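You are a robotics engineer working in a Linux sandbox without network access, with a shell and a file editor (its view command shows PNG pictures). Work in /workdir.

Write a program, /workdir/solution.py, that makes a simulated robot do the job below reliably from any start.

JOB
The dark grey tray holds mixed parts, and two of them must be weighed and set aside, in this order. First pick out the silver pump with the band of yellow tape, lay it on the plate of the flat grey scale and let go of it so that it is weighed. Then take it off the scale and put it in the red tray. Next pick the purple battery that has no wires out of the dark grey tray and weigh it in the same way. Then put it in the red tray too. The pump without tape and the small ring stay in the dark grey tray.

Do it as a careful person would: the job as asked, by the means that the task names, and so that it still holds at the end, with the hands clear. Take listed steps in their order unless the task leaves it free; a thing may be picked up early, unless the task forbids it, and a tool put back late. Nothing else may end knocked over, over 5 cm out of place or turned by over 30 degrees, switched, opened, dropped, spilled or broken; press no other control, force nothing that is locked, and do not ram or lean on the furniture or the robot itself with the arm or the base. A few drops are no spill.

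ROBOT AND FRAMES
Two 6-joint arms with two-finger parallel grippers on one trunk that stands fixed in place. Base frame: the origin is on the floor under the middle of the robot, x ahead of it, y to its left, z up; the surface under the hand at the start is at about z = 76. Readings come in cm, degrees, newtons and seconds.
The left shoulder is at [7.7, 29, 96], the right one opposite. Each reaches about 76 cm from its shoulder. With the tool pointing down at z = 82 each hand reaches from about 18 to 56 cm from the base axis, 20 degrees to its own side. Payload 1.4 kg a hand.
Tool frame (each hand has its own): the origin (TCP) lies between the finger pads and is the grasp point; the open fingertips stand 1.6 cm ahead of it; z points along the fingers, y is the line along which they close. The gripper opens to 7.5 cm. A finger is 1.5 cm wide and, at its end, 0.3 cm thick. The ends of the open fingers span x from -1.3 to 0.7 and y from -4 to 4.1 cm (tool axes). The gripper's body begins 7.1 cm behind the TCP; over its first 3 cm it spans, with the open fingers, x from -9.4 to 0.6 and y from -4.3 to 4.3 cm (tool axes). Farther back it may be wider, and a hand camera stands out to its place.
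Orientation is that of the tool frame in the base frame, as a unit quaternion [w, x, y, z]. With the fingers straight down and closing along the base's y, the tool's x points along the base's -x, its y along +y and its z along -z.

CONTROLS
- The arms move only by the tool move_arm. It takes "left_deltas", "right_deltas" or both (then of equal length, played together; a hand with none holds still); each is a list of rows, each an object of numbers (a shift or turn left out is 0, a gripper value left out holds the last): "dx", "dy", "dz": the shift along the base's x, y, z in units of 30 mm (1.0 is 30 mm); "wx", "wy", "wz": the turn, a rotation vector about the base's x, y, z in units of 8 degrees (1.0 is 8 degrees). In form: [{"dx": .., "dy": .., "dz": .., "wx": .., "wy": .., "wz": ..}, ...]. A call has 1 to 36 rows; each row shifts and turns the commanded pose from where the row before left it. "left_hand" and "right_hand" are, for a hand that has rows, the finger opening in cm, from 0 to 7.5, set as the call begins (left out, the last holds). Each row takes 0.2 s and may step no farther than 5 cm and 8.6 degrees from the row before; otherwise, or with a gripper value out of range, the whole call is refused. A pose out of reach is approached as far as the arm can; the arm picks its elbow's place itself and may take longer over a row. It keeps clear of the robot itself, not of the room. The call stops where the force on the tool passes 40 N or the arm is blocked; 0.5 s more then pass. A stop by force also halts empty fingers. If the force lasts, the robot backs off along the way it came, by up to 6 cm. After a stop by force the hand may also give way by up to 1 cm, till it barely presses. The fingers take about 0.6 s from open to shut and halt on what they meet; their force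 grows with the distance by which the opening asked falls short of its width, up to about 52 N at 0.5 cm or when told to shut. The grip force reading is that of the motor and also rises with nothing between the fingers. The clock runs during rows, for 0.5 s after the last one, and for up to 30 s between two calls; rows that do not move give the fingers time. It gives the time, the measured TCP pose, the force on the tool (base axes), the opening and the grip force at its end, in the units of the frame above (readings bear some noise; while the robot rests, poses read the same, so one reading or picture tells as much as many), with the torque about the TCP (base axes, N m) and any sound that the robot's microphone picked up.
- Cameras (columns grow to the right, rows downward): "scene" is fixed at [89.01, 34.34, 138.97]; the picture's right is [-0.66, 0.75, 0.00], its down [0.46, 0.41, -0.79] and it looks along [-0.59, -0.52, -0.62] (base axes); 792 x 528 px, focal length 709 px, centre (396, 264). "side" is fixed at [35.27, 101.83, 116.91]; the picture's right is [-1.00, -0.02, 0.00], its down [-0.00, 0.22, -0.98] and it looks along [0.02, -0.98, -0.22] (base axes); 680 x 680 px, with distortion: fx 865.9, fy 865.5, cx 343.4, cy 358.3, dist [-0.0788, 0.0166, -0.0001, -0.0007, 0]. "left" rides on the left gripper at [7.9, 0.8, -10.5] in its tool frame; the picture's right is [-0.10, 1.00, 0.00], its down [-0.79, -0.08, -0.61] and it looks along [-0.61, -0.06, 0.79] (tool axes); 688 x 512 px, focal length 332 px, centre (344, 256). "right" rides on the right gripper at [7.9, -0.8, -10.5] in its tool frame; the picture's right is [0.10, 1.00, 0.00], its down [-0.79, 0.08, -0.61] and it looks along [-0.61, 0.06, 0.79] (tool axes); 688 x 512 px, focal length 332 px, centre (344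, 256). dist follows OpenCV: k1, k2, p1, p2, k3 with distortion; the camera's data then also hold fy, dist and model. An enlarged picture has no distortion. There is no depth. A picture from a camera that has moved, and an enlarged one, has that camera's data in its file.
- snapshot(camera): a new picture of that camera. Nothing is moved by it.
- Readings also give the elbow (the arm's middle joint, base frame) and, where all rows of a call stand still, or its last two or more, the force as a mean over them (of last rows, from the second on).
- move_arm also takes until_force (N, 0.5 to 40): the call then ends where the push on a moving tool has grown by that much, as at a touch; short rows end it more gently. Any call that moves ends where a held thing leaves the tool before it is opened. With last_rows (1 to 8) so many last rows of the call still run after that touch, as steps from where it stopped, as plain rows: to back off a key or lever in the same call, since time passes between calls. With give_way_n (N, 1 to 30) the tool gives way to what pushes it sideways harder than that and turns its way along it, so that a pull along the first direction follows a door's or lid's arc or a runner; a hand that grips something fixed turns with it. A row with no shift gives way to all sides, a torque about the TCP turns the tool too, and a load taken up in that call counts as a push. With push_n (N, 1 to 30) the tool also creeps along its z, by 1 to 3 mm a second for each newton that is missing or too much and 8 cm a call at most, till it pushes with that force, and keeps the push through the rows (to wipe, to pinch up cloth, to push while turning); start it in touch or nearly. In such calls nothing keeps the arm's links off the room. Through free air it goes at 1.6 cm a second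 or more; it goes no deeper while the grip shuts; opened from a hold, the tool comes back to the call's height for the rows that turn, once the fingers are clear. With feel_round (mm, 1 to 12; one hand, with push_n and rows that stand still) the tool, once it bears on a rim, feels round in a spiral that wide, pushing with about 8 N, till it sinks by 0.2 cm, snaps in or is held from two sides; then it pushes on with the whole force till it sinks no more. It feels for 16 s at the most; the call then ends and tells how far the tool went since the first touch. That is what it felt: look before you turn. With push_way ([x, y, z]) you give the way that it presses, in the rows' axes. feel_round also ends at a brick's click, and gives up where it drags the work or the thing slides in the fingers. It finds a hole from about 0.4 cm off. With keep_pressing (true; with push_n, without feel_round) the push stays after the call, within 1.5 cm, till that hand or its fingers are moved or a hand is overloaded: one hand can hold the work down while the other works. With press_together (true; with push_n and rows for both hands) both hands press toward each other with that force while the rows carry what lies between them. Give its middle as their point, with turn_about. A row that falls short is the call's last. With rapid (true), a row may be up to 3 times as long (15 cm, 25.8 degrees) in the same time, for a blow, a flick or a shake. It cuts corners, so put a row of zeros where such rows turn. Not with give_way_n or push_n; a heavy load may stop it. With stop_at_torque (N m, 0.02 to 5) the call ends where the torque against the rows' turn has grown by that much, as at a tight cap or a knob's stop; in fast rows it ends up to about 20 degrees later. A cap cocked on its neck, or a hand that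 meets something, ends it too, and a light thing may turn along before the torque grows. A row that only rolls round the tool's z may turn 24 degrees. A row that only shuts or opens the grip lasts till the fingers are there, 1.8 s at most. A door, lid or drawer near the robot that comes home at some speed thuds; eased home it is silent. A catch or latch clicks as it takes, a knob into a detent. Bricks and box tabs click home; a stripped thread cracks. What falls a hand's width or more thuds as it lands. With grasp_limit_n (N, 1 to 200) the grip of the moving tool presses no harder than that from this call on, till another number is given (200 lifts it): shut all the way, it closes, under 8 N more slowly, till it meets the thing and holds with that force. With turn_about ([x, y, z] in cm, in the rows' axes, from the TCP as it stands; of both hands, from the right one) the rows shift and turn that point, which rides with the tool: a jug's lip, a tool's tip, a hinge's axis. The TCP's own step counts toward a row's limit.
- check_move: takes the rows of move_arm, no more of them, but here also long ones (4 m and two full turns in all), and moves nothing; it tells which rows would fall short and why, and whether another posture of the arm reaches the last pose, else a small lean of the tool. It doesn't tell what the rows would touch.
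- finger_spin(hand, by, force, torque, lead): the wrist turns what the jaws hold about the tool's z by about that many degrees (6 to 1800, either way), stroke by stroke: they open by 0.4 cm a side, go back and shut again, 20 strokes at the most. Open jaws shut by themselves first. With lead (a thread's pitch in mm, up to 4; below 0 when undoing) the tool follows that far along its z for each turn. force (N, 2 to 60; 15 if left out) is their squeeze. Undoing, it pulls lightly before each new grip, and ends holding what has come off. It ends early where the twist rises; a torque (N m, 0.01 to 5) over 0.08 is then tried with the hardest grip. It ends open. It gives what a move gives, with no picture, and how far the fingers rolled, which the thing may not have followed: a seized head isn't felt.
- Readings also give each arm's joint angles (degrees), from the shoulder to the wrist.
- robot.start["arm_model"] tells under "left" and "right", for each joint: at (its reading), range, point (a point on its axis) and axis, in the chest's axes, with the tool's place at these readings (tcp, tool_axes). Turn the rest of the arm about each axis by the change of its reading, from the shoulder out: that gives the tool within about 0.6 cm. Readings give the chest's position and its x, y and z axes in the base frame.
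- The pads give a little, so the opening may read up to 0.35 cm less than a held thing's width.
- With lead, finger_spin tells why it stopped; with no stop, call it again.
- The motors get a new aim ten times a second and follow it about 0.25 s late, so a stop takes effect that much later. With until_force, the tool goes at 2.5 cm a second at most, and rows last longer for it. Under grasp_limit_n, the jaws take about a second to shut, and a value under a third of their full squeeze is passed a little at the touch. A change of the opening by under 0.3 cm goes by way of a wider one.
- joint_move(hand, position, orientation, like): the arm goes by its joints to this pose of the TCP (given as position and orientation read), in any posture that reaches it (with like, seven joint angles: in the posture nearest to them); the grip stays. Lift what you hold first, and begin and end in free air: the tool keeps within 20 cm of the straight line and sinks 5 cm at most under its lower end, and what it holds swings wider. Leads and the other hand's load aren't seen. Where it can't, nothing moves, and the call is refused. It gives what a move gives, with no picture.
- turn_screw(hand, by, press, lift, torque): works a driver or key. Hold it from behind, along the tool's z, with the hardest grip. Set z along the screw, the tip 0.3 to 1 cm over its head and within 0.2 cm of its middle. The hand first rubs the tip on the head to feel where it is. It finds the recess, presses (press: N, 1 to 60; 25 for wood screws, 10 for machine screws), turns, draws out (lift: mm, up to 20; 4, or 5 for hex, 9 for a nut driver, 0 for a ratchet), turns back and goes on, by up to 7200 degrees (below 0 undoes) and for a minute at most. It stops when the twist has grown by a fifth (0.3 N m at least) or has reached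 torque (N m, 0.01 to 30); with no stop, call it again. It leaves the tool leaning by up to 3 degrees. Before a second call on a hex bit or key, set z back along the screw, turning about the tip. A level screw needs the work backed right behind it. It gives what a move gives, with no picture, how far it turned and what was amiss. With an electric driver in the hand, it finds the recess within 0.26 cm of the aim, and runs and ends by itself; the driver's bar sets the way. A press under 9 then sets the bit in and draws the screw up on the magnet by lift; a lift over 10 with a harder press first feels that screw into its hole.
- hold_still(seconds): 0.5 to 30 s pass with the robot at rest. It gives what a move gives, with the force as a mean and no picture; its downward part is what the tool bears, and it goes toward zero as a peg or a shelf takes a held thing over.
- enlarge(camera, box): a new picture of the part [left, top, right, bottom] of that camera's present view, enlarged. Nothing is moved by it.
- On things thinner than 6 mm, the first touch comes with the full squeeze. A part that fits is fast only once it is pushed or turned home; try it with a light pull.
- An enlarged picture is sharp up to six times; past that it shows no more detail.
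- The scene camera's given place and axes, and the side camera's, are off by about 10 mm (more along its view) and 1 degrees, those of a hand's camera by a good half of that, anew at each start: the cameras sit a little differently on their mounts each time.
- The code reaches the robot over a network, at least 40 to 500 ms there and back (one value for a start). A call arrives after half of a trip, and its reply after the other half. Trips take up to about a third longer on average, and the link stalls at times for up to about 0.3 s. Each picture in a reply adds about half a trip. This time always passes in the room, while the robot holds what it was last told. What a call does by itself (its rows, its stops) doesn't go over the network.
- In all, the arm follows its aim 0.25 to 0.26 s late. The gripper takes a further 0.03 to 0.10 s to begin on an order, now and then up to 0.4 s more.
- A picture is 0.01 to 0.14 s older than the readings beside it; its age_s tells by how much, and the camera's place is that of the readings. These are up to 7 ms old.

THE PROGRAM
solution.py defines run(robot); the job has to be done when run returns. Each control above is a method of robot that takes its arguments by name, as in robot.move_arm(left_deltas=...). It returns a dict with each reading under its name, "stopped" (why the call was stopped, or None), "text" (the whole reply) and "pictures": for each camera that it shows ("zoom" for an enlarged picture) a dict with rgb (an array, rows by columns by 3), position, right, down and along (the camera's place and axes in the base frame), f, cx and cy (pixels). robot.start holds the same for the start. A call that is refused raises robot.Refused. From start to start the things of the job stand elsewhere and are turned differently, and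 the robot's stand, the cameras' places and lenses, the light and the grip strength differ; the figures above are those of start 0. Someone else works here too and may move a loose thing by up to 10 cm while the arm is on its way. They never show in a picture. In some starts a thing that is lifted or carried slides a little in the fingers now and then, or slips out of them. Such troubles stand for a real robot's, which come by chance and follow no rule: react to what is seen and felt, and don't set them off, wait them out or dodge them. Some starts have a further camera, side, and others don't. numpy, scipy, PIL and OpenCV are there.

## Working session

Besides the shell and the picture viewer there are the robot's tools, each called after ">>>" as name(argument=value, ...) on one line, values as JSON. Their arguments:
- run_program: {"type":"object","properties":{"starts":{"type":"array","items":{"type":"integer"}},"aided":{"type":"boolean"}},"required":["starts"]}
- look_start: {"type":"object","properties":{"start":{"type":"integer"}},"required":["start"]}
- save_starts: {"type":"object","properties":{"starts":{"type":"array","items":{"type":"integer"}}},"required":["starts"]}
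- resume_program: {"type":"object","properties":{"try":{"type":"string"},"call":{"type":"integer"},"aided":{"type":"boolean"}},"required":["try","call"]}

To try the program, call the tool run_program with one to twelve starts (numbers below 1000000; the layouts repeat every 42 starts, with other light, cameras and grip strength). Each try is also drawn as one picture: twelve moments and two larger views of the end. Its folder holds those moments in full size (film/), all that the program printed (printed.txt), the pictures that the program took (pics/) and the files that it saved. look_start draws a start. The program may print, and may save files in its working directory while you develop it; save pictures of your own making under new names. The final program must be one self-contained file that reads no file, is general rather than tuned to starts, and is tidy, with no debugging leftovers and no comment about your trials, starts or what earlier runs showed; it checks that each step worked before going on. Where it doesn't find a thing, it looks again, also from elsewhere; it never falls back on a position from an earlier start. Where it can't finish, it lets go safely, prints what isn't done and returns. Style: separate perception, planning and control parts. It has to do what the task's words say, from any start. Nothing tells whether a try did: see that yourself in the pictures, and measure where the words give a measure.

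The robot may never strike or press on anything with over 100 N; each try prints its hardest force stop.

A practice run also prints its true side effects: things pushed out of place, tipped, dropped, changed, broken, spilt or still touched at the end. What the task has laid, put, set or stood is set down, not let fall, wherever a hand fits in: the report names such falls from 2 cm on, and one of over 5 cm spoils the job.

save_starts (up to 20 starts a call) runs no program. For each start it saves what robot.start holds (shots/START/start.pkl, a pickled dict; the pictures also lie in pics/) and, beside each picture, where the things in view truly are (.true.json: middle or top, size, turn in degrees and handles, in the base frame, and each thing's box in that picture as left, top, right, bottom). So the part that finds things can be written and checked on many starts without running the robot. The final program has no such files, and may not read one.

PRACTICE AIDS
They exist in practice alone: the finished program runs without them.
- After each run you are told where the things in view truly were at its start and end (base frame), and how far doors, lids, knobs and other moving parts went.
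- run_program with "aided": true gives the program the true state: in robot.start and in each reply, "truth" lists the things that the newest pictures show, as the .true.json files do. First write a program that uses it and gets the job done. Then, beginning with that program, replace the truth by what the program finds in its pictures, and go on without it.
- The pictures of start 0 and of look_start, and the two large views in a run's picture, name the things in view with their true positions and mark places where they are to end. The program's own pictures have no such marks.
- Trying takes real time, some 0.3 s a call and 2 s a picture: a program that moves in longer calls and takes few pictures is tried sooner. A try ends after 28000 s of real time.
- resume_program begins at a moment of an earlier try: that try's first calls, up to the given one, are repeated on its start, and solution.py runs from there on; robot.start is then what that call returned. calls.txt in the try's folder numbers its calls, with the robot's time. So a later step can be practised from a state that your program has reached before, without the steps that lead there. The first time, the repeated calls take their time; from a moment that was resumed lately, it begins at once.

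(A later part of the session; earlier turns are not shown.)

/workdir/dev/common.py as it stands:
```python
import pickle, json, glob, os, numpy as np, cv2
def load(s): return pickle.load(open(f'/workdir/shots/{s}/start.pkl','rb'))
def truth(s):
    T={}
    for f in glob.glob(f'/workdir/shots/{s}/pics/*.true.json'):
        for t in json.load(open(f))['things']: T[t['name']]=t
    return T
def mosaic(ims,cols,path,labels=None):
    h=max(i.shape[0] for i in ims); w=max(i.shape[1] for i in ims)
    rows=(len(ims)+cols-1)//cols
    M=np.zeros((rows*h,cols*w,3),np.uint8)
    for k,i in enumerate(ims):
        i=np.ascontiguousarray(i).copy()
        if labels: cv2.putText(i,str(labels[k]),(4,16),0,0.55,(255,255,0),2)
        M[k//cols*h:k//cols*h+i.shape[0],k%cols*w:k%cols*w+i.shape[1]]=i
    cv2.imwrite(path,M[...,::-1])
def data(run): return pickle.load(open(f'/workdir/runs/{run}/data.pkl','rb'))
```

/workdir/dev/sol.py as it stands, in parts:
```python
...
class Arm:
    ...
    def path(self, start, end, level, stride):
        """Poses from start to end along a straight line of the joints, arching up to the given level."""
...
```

```bash
cd /workdir/dev; sed -i "s|re.search(r'roll\\\\S+ pitch\[\\\\d.\]+',plan)\[0\]|(re.search(r'roll\\\\S+ pitch[-\\\\d.]+',plan) or ['?'])[0]|" bz.py; python3 bz.py 019 020 021 022
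```

```text
/021_start1 r roll-15.0 pitch25.0 w2.35 wall 0.35 floor 0.12 (open at closed pose 0.10) towards lower finger -0.10 -> -0.09 [44.4, 9.6, 77.5]
021_start11 l roll10.0 pitch-0.0 w2.44 wall 0.06 floor 0.15 (open at closed pose 0.15) towards lower finger -0.15 -> -0.04 [49.4, 14.6, 77.5]
021_start18 r roll-15.0 pitch20.0 w2.44 wall 0.28 floor 0.10 (open at closed pose 0.08) towards lower finger -0.15 -> -0.12 [44.4, 9.6, 77.5]
021_start20 l roll10.0 pitch10.0 w2.43 wall 0.18 floor 0.15 (open at closed pose 0.13) towards lower finger -0.09 -> -0.09 [44.4, 19.6, 77.5]
021_start22 l roll10.0 pitch10.0 w2.37 wall 0.22 floor 0.24 (open at closed pose 0.23) towards lower finger -0.01 -> 0.06 [39.4, 14.6, 77.5]
021_start23 r roll-15.0 pitch20.0 w2.43 wall 0.28 floor 0.13 (open at closed pose 0.14) towards lower finger -0.11 -> -0.03 [44.4, 9.6, 77.5]
021_start24 l roll10.0 pitch25.0 w2.34 wall 0.14 floor 0.20 (open at closed pose 0.07) towards lower finger -0.04 -> -0.13 [49.7, 14.2, 77.5]
/022_start0 l roll10.0 pitch5.0 w2.12 wall 0.66 floor 0.27 (open at closed pose 0.25) towards lower finger -0.26 -> -0.12 [44.4, 14.6, 77.5]
022_start10 r roll-15.0 pitch25.0 w2.08 wall 0.66 floor 0.18 (open at closed pose 0.22) towards lower finger -0.26 -> -0.12 [44.4, 9.6, 77.5]
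022_start13 l roll10.0 pitch25.0 w2.10 wall 0.59 floor 0.21 (open at closed pose 0.22) towards lower finger -0.24 -> -0.16 [49.4, 14.6, 77.5]
022_start15 l roll10.0 pitch10.0 w2.19 wall 0.51 floor 0.21 (open at closed pose 0.22) towards lower finger -0.16 -> -0.11 [44.4, 14.6, 77.5]
022_start17 r roll-15.0 pitch20.0 w2.07 wall 0.55 floor -0.01 (open at closed pose -0.01) towards lower finger -0.28 -> -0.25 [44.4, 9.6, 77.5]
022_start21 l roll10.0 pitch25.0 w2.10 wall 0.25 floor 0.21 (open at closed pose 0.21) towards lower finger 0.10 -> 0.18 [49.4, 14.6, 77.5]
022_start25 l roll10.0 pitch30.0 w2.09 wall 0.35 floor 0.24 (open at closed pose 0.11) towards lower finger 0.01 -> 0.15 [49.4, 9.6, 77.5]
022_start26 l roll10.0 pitch30.0 w2.15 wall 0.25 floor 0.17 (open at closed pose -0.01) towards lower finger -0.07 -> -0.21 [49.4, 9.6, 77.5]
022_start27 l roll10.0 pitch25.0 w2.12 wall 0.28 floor 0.15 (open at closed pose -0.04) towards lower finger 0.07 -> 0.01 [49.4, 14.6, 77.5]
022_start28 l roll10.0 pitch5.0 w2.12 wall 0.34 floor 0.22 (open at closed pose 0.22) towards lower finger -0.02 -> -0.01 [44.4, 14.6, 77.5]
/022_start8 r roll-15.0 pitch30.0 w2.40 wall 0.33 floor 0.20 (open at closed pose -0.01) towards lower finger -0.03 -> -0.08 [49.4, 7.6, 77.5]
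```

```bash
cd /workdir/runs; grep -l "slipped out\|leaves the tool\|left the tool\|has left" */log.txt | tr '\n' ' '; echo; grep -h "SETBACK" */log.txt | sed 's/^ *[0-9.]* //' | sort | uniq -c | sort -rn | head -20; cat 022_start4/printed.txt | cut -c1-200 | head -30; ls 022_start4
```

```text
007_start0/log.txt 010_start12/log.txt 015_start12/log.txt 021_start24/log.txt 022_start4/log.txt 
     33 SETBACK it is not where it was
      9 SETBACK the fingers met something
      9 SETBACK no grasp is within reach
      2 SETBACK stopped in row 9 (right hand): the held thing left the tool; the commanded pose is now the measured one
      2 SETBACK stopped in row 8 (left hand): the held thing left the tool; the commanded pose is now the measured one
      1 SETBACK the red tray is out of reach
      1 SETBACK the red tray is not where it was
      1 SETBACK stopped in row 7 (left hand): the held thing left the tool; the commanded pose is now the measured one
Trying anew with the taped pump: stopped in row 9 (right hand): the held thing left the tool; the commanded pose is now the measured one
Trying anew with the taped pump: the fingers met something
Trying anew with the taped pump: the fingers met something
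Trying anew with the taped pump: the fingers met something
Trying anew with the taped pump: the fingers met something
Trying anew with the taped pump: the fingers met something
Trying anew with the taped pump: the fingers met something
Trying anew with the taped pump: the fingers met something
Trying anew with the taped pump: the fingers met something
Trying anew with the taped pump: the fingers met something
Stopping: the taped pump could not be brought to the scale
Not done: bringing the taped pump to the scale.
Not done: bringing the taped pump to the red tray.
Not done: bringing the bare battery to the scale.
Not done: bringing the bare battery to the red tray.
calls.txt
film
film.png
log.pkl
log.txt
moves.pkl
pics
printed.txt
solution.py
```

View /workdir/runs/022_start4/film.png

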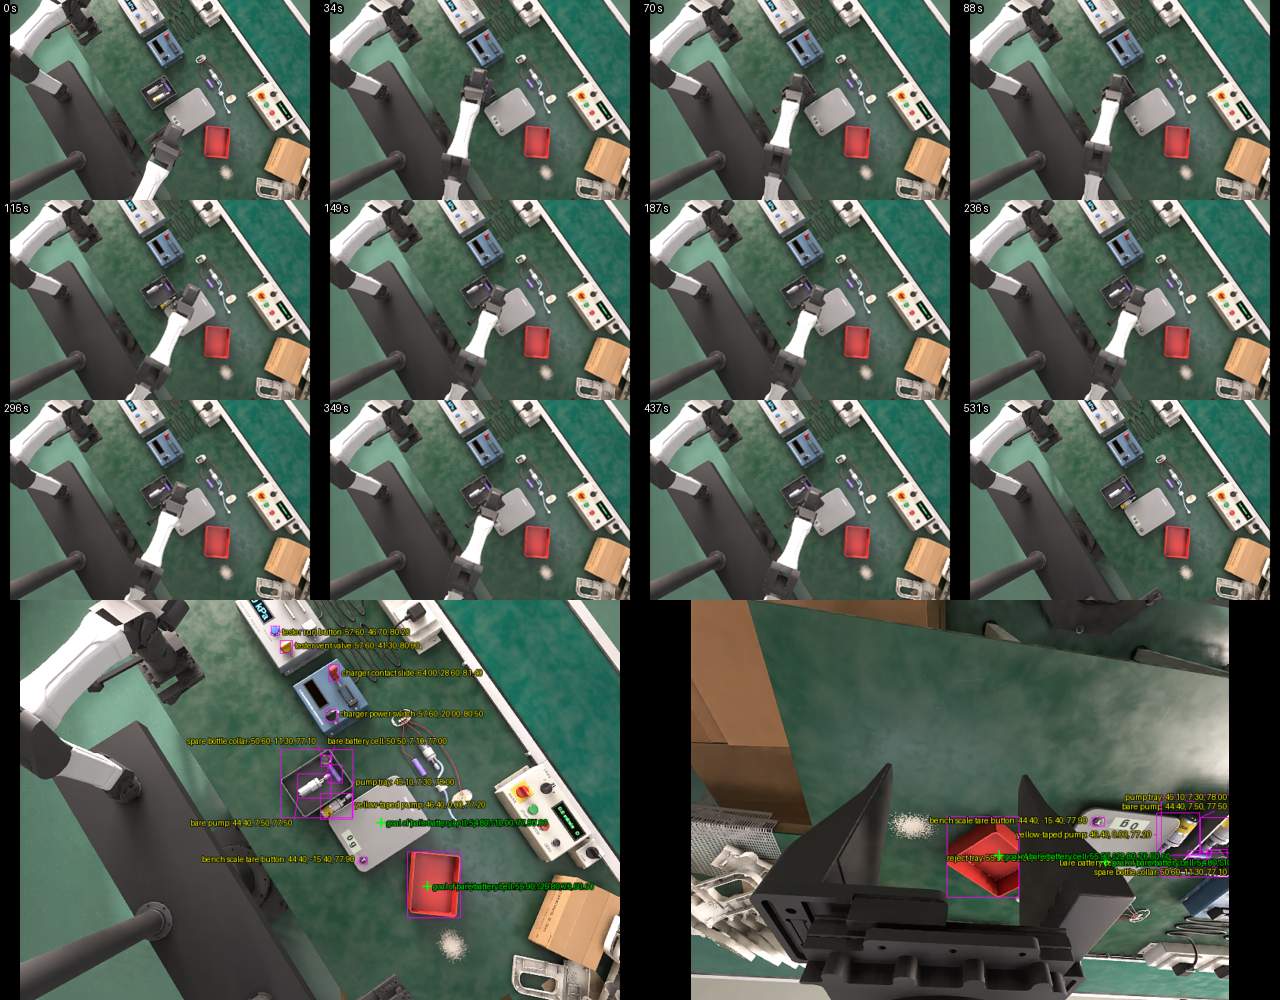

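```bash
cd /workdir/runs; for r in 007_start0 010_start12 015_start12 021_start24 022_start4; do echo "== $r"; grep -B3 -A14 "SETBACK stopped in row" $r/log.txt | grep "PLAN laying\|SETBACK\|detect_part\|WATCH\|#" | cut -c1-260 | head -7; done; python3 - <<'EOF'
import sys; sys.path.insert(0,'/workdir/dev')
import json
t=json.load(open('/workdir/shots/4/pics/000_scene.true.json'))
t=t if isinstance(t,list) else t.get('things',t)
for x in t:
    if 'pump' in x['name'] or 'scale' in x['name'] or 'battery' in x['name']: print(x)
EOF
```

```text
== 007_start0
 119.5 PLAN laying red tray ('(-1.20 1.20 1.50 y-0.0 p0.0)', '[51.74 -26.01 78.02 yaw68.2 roll0.0 pitch15.8]', array([  4.69,  49.27,  79.46,  44.09,  75.92, -62.64])) 0.1s
 122.0 #77 move_arm TEXT t: 122.0 | left_position: [27.0, 41.32, 98.48] | left_orientation: [0.004, -0.006, 1.0, -0.018] | left_wrist_force: [-0.5, -0.4, 0.3] | left_torque: [-0.03, 0.01, 0.02] | left_gripper_width: 7.51 | left_gripper_force: 0.0 | left_joint 
 122.0 SETBACK stopped in row 9 (right hand): the held thing left the tool; the commanded pose is now the measured one
 123.8 #78 r 5 [49.24 -15.12 83.71 yaw33.3 roll0.4 pitch9.2] lag [0.01 0.03 0.01 0.1  0.02 0.15] w0.00 g18 F [-4. -2. -1.]
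 123.8    WATCH ('yellow', [51.3, -15.4, 77.2], 14.0) ('bare b', [50.4, 11.9, 77.0], -89.0)
 125.5 #80 r 3 [49.12 -15.14 85.66 yaw33.3 roll0.7 pitch8.2] lag [-0.12  0.03 -0.84 -0.18  1.02  0.13] w0.00 g18 F [ 3.  1. -1.]
 125.5    WATCH ('yellow', [51.3, -15.4, 77.2], 14.0) ('bare b', [50.4, 11.9, 77.0], -89.0)
== 010_start12
  60.1 #32 l 4 [27.46 35.06 77.80 yaw42.2 roll-3.6 pitch1.7] lag [ 2.91  2.79  1.05  6.26 -5.54 -0.5 ] w2.32 g32 F [ 0.  8. 15.]
  60.1    WATCH None ('yellow', [28.3, 35.0, 77.5], 41.0) ('bare b', [30.8, 40.5, 77.0], -44.0) ('bare p', [25.8, 36.9, 77.5], 45.0)
  62.8 #34 move_arm TEXT t: 62.8 | left_position: [24.45, 32.32, 83.12] | left_orientation: [-0.006, -0.364, 0.931, -0.043] | left_wrist_force: [0.4, -0.5, 0.9] | left_torque: [-0.03, -0.01, 0.01] | left_gripper_width: 0.0 | left_gripper_force: 39.1 | left_joi
  62.8 SETBACK stopped in row 8 (left hand): the held thing left the tool; the commanded pose is now the measured one
  64.7 #35 l 5 [24.43 32.32 83.00 yaw43.1 roll-4.2 pitch-7.0] lag [-0.02  0.    0.   -0.04  0.11 -0.  ] w0.00 g39 F [ 0. -1.  0.]
  64.7    WATCH None ('yellow', [25.6, 32.8, 77.5], 42.0) ('bare b', [30.3, 39.7, 77.0], -47.0) ('bare p', [25.3, 36.2, 77.5], 42.0)
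  66.8 #37 l 4 [24.13 32.39 86.30 yaw43.4 roll-4.0 pitch-7.7] lag [-0.22 -0.04 -0.2  -0.3   0.76  0.26] w0.00 g39 F [-0. -1. -2.]
== 015_start12
  55.1    WATCH None ('yellow', [27.1, 34.4, 78.5], 41.0) ('bare b', [30.8, 40.5, 77.0], -44.0) ('bare p', [24.6, 38.2, 77.5], 45.0)
  58.3 #30 move_arm TEXT ['stopped in row 8 (left hand): the held thing left the tool; the commanded pose is now the measured one']
  58.3 SETBACK stopped in row 8 (left hand): the held thing left the tool; the commanded pose is now the measured one
  60.2 #31 l 5 [26.50 34.21 84.67 yaw42.3 roll0.1 pitch-0.2] lag [0. 0. 0. 0. 0. 0.] w0.00 g34 F [ 1.  0. -0.]
  60.2    WATCH None ('yellow', [28.3, 33.0, 77.5], 41.0) ('bare b', [30.8, 40.5, 77.0], -44.0) ('bare p', [24.6, 38.2, 77.5], 45.0)
  62.1 #33 l 3 [26.40 34.20 86.66 yaw42.2 roll-0.2 pitch0.2] lag [-0.39 -0.09 -0.24 -0.22  0.54 -0.12] w0.00 g34 F [ 1. -0. -0.]
  62.1    WATCH None ('yellow', [28.6, 32.7, 77.5], 41.0) ('bare b', [30.8, 40.5, 77.0], -44.0) ('bare p', [24.6, 38.2, 77.5], 45.0)
== 021_start24
  87.2 PLAN laying scale ('(0.60 3.60 3.00 y-0.0 p-0.0)', '[58.60 -1.63 80.00 yaw-1.5 roll-16.0 pitch30.6]', array([29.25, 66.07, 48.38, 31.41, 91.53, 31.66])) 0.4s
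  92.1 #51 move_arm TEXT ['stopped in row 7 (left hand): the held thing left the tool; the commanded pose is now the measured one']
  92.1 SETBACK stopped in row 7 (left hand): the held thing left the tool; the commanded pose is now the measured one
  94.0 #52 l 5 [55.52 2.49 84.78 yaw-2.8 roll-11.9 pitch31.5] lag [ 0.    0.03 -0.01  0.08  0.01  0.14] w0.01 g42 F [ 2. -1. -1.]
  94.0    WATCH None ('yellow', [52.4, 9.3, 77.5], -3.0) ('bare b', [55.4, 12.2, 77.0], -90.0) ('bare p', [49.4, 12.0, 77.5], 0.0)
  96.0 #54 l 3 [55.28 2.54 86.49 yaw-2.8 roll-11.8 pitch31.4] lag [-0.38  0.15 -0.8   0.6   0.83  0.05] w0.01 g42 F [-3.  2. -3.]
  96.0    WATCH None ('yellow', [52.4, 9.3, 77.5], -3.0) ('bare b', [55.4, 12.2, 77.0], -90.0) ('bare p', [49.4, 12.0, 77.5], 0.0)
== 022_start4
 107.6 PLAN laying scale ('(0.60 -1.20 3.00 y45.0 p0.0)', '[53.37 -11.55 79.86 yaw42.8 roll0.0 pitch20.6]', array([ 20.56,  52.44,  70.1 ,  38.33,  82.34, -20.99])) 0.4s
 113.2 #55 move_arm TEXT ['stopped in row 9 (right hand): the held thing left the tool; the commanded pose is now the measured one']
 113.2 SETBACK stopped in row 9 (right hand): the held thing left the tool; the commanded pose is now the measured one
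 115.3 #56 r 5 [49.35 -5.87 84.31 yaw25.9 roll0.5 pitch16.2] lag [0.   0.03 0.01 0.1  0.   0.15] w0.00 g26 F [-2. -2. -1.]
 115.3    WATCH None ('yellow', [46.4, 0.1, 77.2], 4.0) ('bare b', [50.5, 7.0, 77.0], -88.0) ('bare p', [44.4, 9.7, 77.5], 0.0)
 117.6 #58 r 4 [49.41 -5.78 86.37 yaw25.8 roll0.5 pitch16.2] lag [-0.08  0.04 -0.82 -0.28  0.74  0.04] w0.00 g26 F [ 0. -1. -2.]
 117.6    WATCH None ('yellow', [46.4, 0.1, 77.2], 4.0) ('bare b', [50.5, 7.0, 77.0], -88.0) ('bare p', [44.4, 9.7, 77.5], 0.0)
{'name': 'yellow-taped pump', 'centre': [45.0, 4.5, 77.5], 'size': [9.4, 2.4, 2.4], 'yaw': -4.0, 'tilt': 0, 'foot_top_z': [76.3, 78.7], 'box': [377, 243, 422, 271]}
{'name': 'bench scale pan', 'top': [54.8, -10.0, 77.8], 'size': [14.6, 14.0], 'yaw': -90.0}
{'name': 'bare battery cell', 'centre': [50.4, 6.9, 77.0], 'size': [5.0, 1.5, 1.4], 'yaw': -89.0, 'tilt': 0, 'foot_top_z': [76.3, 77.7], 'box': [406, 218, 426, 243]}
{'name': 'bench scale tare button', 'centre': [44.4, -15.5, 77.9], 'handles': [[44.4, -15.5, 78.1]], 'moves': 'slides', 'axis': [0.0, 0.0, -1.0], 'now': -0.0, 'shut_open': [0.0, 0.2]}
{'name': 'bench scale', 'centre': [53.0, -10.0, 76.9], 'size': [17.0, 22.0, 1.8], 'yaw': -90.0, 'tilt': 0, 'foot_top_z': [76.0, 77.8], 'box': [407, 232, 543, 360]}
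{'name': 'pump tray', 'centre': [45.0, 7.0, 78.0], 'size': [11.5, 15.0, 4.0], 'yaw': -90.0, 'tilt': 0, 'foot_top_z': [76.0, 80.0], 'box': [345, 198, 440, 288]}
{'name': 'bare pump', 'centre': [44.4, 9.6, 77.5], 'size': [9.4, 2.4, 2.4], 'yaw': 0.0, 'tilt': 0, 'foot_top_z': [76.3, 78.7], 'box': [360, 222, 404, 252]}
```

```bash
cd /workdir/dev; grep "detect_part\|track_part" ../runs/022_start4/log.txt | cut -c1-200 | sed -n 1,14p; python3 rp.py 022_start4 9 19 20 21 cols=2 Z=3 crop=600 post=True
```

```text
  45.3   detect_part pic8 taped pump 67/76/100 34/72/98 78/78/100 ('dark grey tray', '(-1.43 -2.29 1.50 y-3.4 p-0.1)', 'TRUE (-1.29 -2.41 1.50 y-4.0 p0.0)') 0.8s
  59.3   track_part pic9 True 64/77/100 (-1.42 -2.33 1.50 y-3.4 p-0.1) TRUE (-1.29 -2.41 1.50 y-4.0 p0.0)
  63.3   track_part pic10 True 69/82/100 (-1.43 -2.34 1.50 y-3.4 p-0.1) TRUE (-1.29 -2.41 1.50 y-4.0 p0.0)
  66.9   track_part pic11 True 68/89/100 (-1.50 -2.40 1.50 y-5.2 p-0.2) TRUE (-1.29 -2.41 1.50 y-4.0 p0.0)
  75.0   track_part pic12 True 69/94/94 (-1.42 -2.34 1.50 y-3.3 p-0.2) TRUE (-1.29 -2.41 1.50 y-4.0 p0.0)
  78.4   track_part pic13 True 71/96/92 (-1.44 -2.34 1.50 y-3.4 p-0.2) TRUE (-1.29 -2.41 1.50 y-4.0 p0.0)
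 119.6   detect_part pic15 taped pump 79/100/100 51/100/100 77/100/100 ('bench', '(45.04 0.08 1.20 y2.5 p-0.0)', 'TRUE (45.11 0.01 1.20 y4.0 p0.0)') 0.6s
 124.5   detect_part pic16 taped pump 77/99/100 46/99/100 85/100/100 ('bench', '(44.83 -0.15 1.20 y1.4 p0.0)', 'TRUE (45.11 0.01 1.20 y4.0 p0.0)') 0.5s
 130.2   track_part pic17 True 82/99/100 (44.95 -0.37 1.60 y1.7 p-1.7) TRUE (45.11 0.01 1.20 y4.0 p0.0)
 133.0   track_part pic18 True 81/100/100 (44.70 -0.37 1.75 y2.3 p-2.9) TRUE (45.11 0.01 1.20 y4.0 p0.0)
 135.5   track_part pic19 True 82/100/94 (44.65 -0.38 1.80 y2.8 p-3.1) TRUE (45.11 0.01 1.20 y4.0 p0.0)
 144.2   track_part pic20 True 80/97/96 (44.77 -0.31 1.60 y2.0 p-2.2) TRUE (45.11 0.01 1.20 y4.0 p0.0)
 160.6   detect_part pic21 taped pump 76/100/100 45/96/100 77/100/100 ('bench', '(44.83 -0.15 1.20 y1.2 p-0.0)', 'TRUE (45.11 0.01 1.20 y4.0 p0.0)') 0.6s
 166.8   track_part pic22 True 81/99/100 (44.92 -0.37 1.66 y1.8 p-2.1) TRUE (45.11 0.01 1.20 y4.0 p0.0)Traceback (most recent call last):
  File "/workdir/dev/rp.py", line 55, in <module>
    show(items,**opt)
    ~~~~^^^^^^^^^^^^^
TypeError: show() got an unexpected keyword argument 'post'
```

View /tmp/a.png

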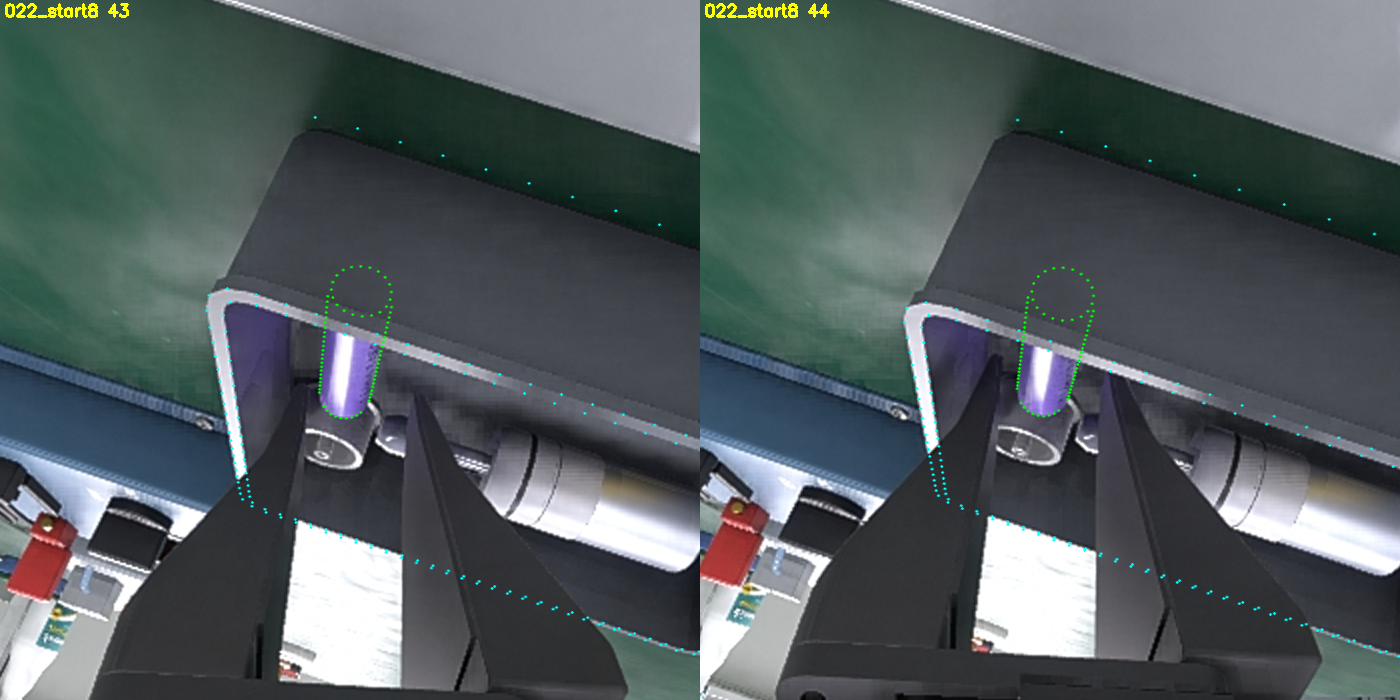

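```bash
cd /workdir/dev; python3 rp.py 022_start4 15 16 18 20 cols=2 Z=4 crop=600; grep -A12 "detect_part pic16" ../runs/022_start4/log.txt | cut -c1-220
```

```text
 124.5   detect_part pic16 taped pump 77/99/100 46/99/100 85/100/100 ('bench', '(44.83 -0.15 1.20 y1.4 p0.0)', 'TRUE (45.11 0.01 1.20 y4.0 p0.0)') 0.5s
 124.5   clutter 3555
 124.5 PLAN grasp taped pump -> scale ('right', '[-0.38 -0.24 1.38 yaw-0.0 roll10.0 pitch15.0]', 'open 2.64', array([34.69, 48.47, 80.98, 32.58, 90.09, 34.55])) 1.1s
 130.2 #64 r 6 [44.28 -1.10 84.10 yaw2.1 roll9.6 pitch14.8] lag [-0.21  0.34 -0.39 -0.42  0.18  0.76] w2.63 g0 F [ 5.  3. -1.]
 130.2   track_part pic17 True 82/99/100 (44.95 -0.37 1.60 y1.7 p-1.7) TRUE (45.11 0.01 1.20 y4.0 p0.0)
 130.2 > nudge [44.63 -1.19 82.19 yaw1.4 roll10.0 pitch13.3]
 133.0 #66 r 3 [44.42 -1.44 82.07 yaw0.9 roll9.5 pitch13.1] lag [-0.18  0.24  0.57 -0.19 -0.76  0.31] w2.63 g0 F [ 1. -0.  1.]
 133.0   track_part pic18 True 81/100/100 (44.70 -0.37 1.75 y2.3 p-2.9) TRUE (45.11 0.01 1.20 y4.0 p0.0)
 133.0 > nudge [44.42 -1.06 81.61 yaw1.7 roll10.0 pitch12.0]
 135.5 #68 r 2 [44.56 -0.93 81.62 yaw1.8 roll10.3 pitch12.1] lag [-0.03  0.38  0.58  0.2  -0.86  0.2 ] w2.63 g0 F [-5. -2.  0.]
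 135.5   track_part pic19 True 82/100/94 (44.65 -0.38 1.80 y2.8 p-3.1) TRUE (45.11 0.01 1.20 y4.0 p0.0)
 135.5 > sink [44.37 -0.76 79.90 yaw2.3 roll10.0 pitch11.8] 0.15
 137.8 #70 r 1 [44.63 -0.85 81.19 yaw1.8 roll10.3 pitch12.1] lag [ 0.04  0.4   0.76  0.2  -0.86  0.2 ] w2.63 g0 F [-2. -1.  1.]
```

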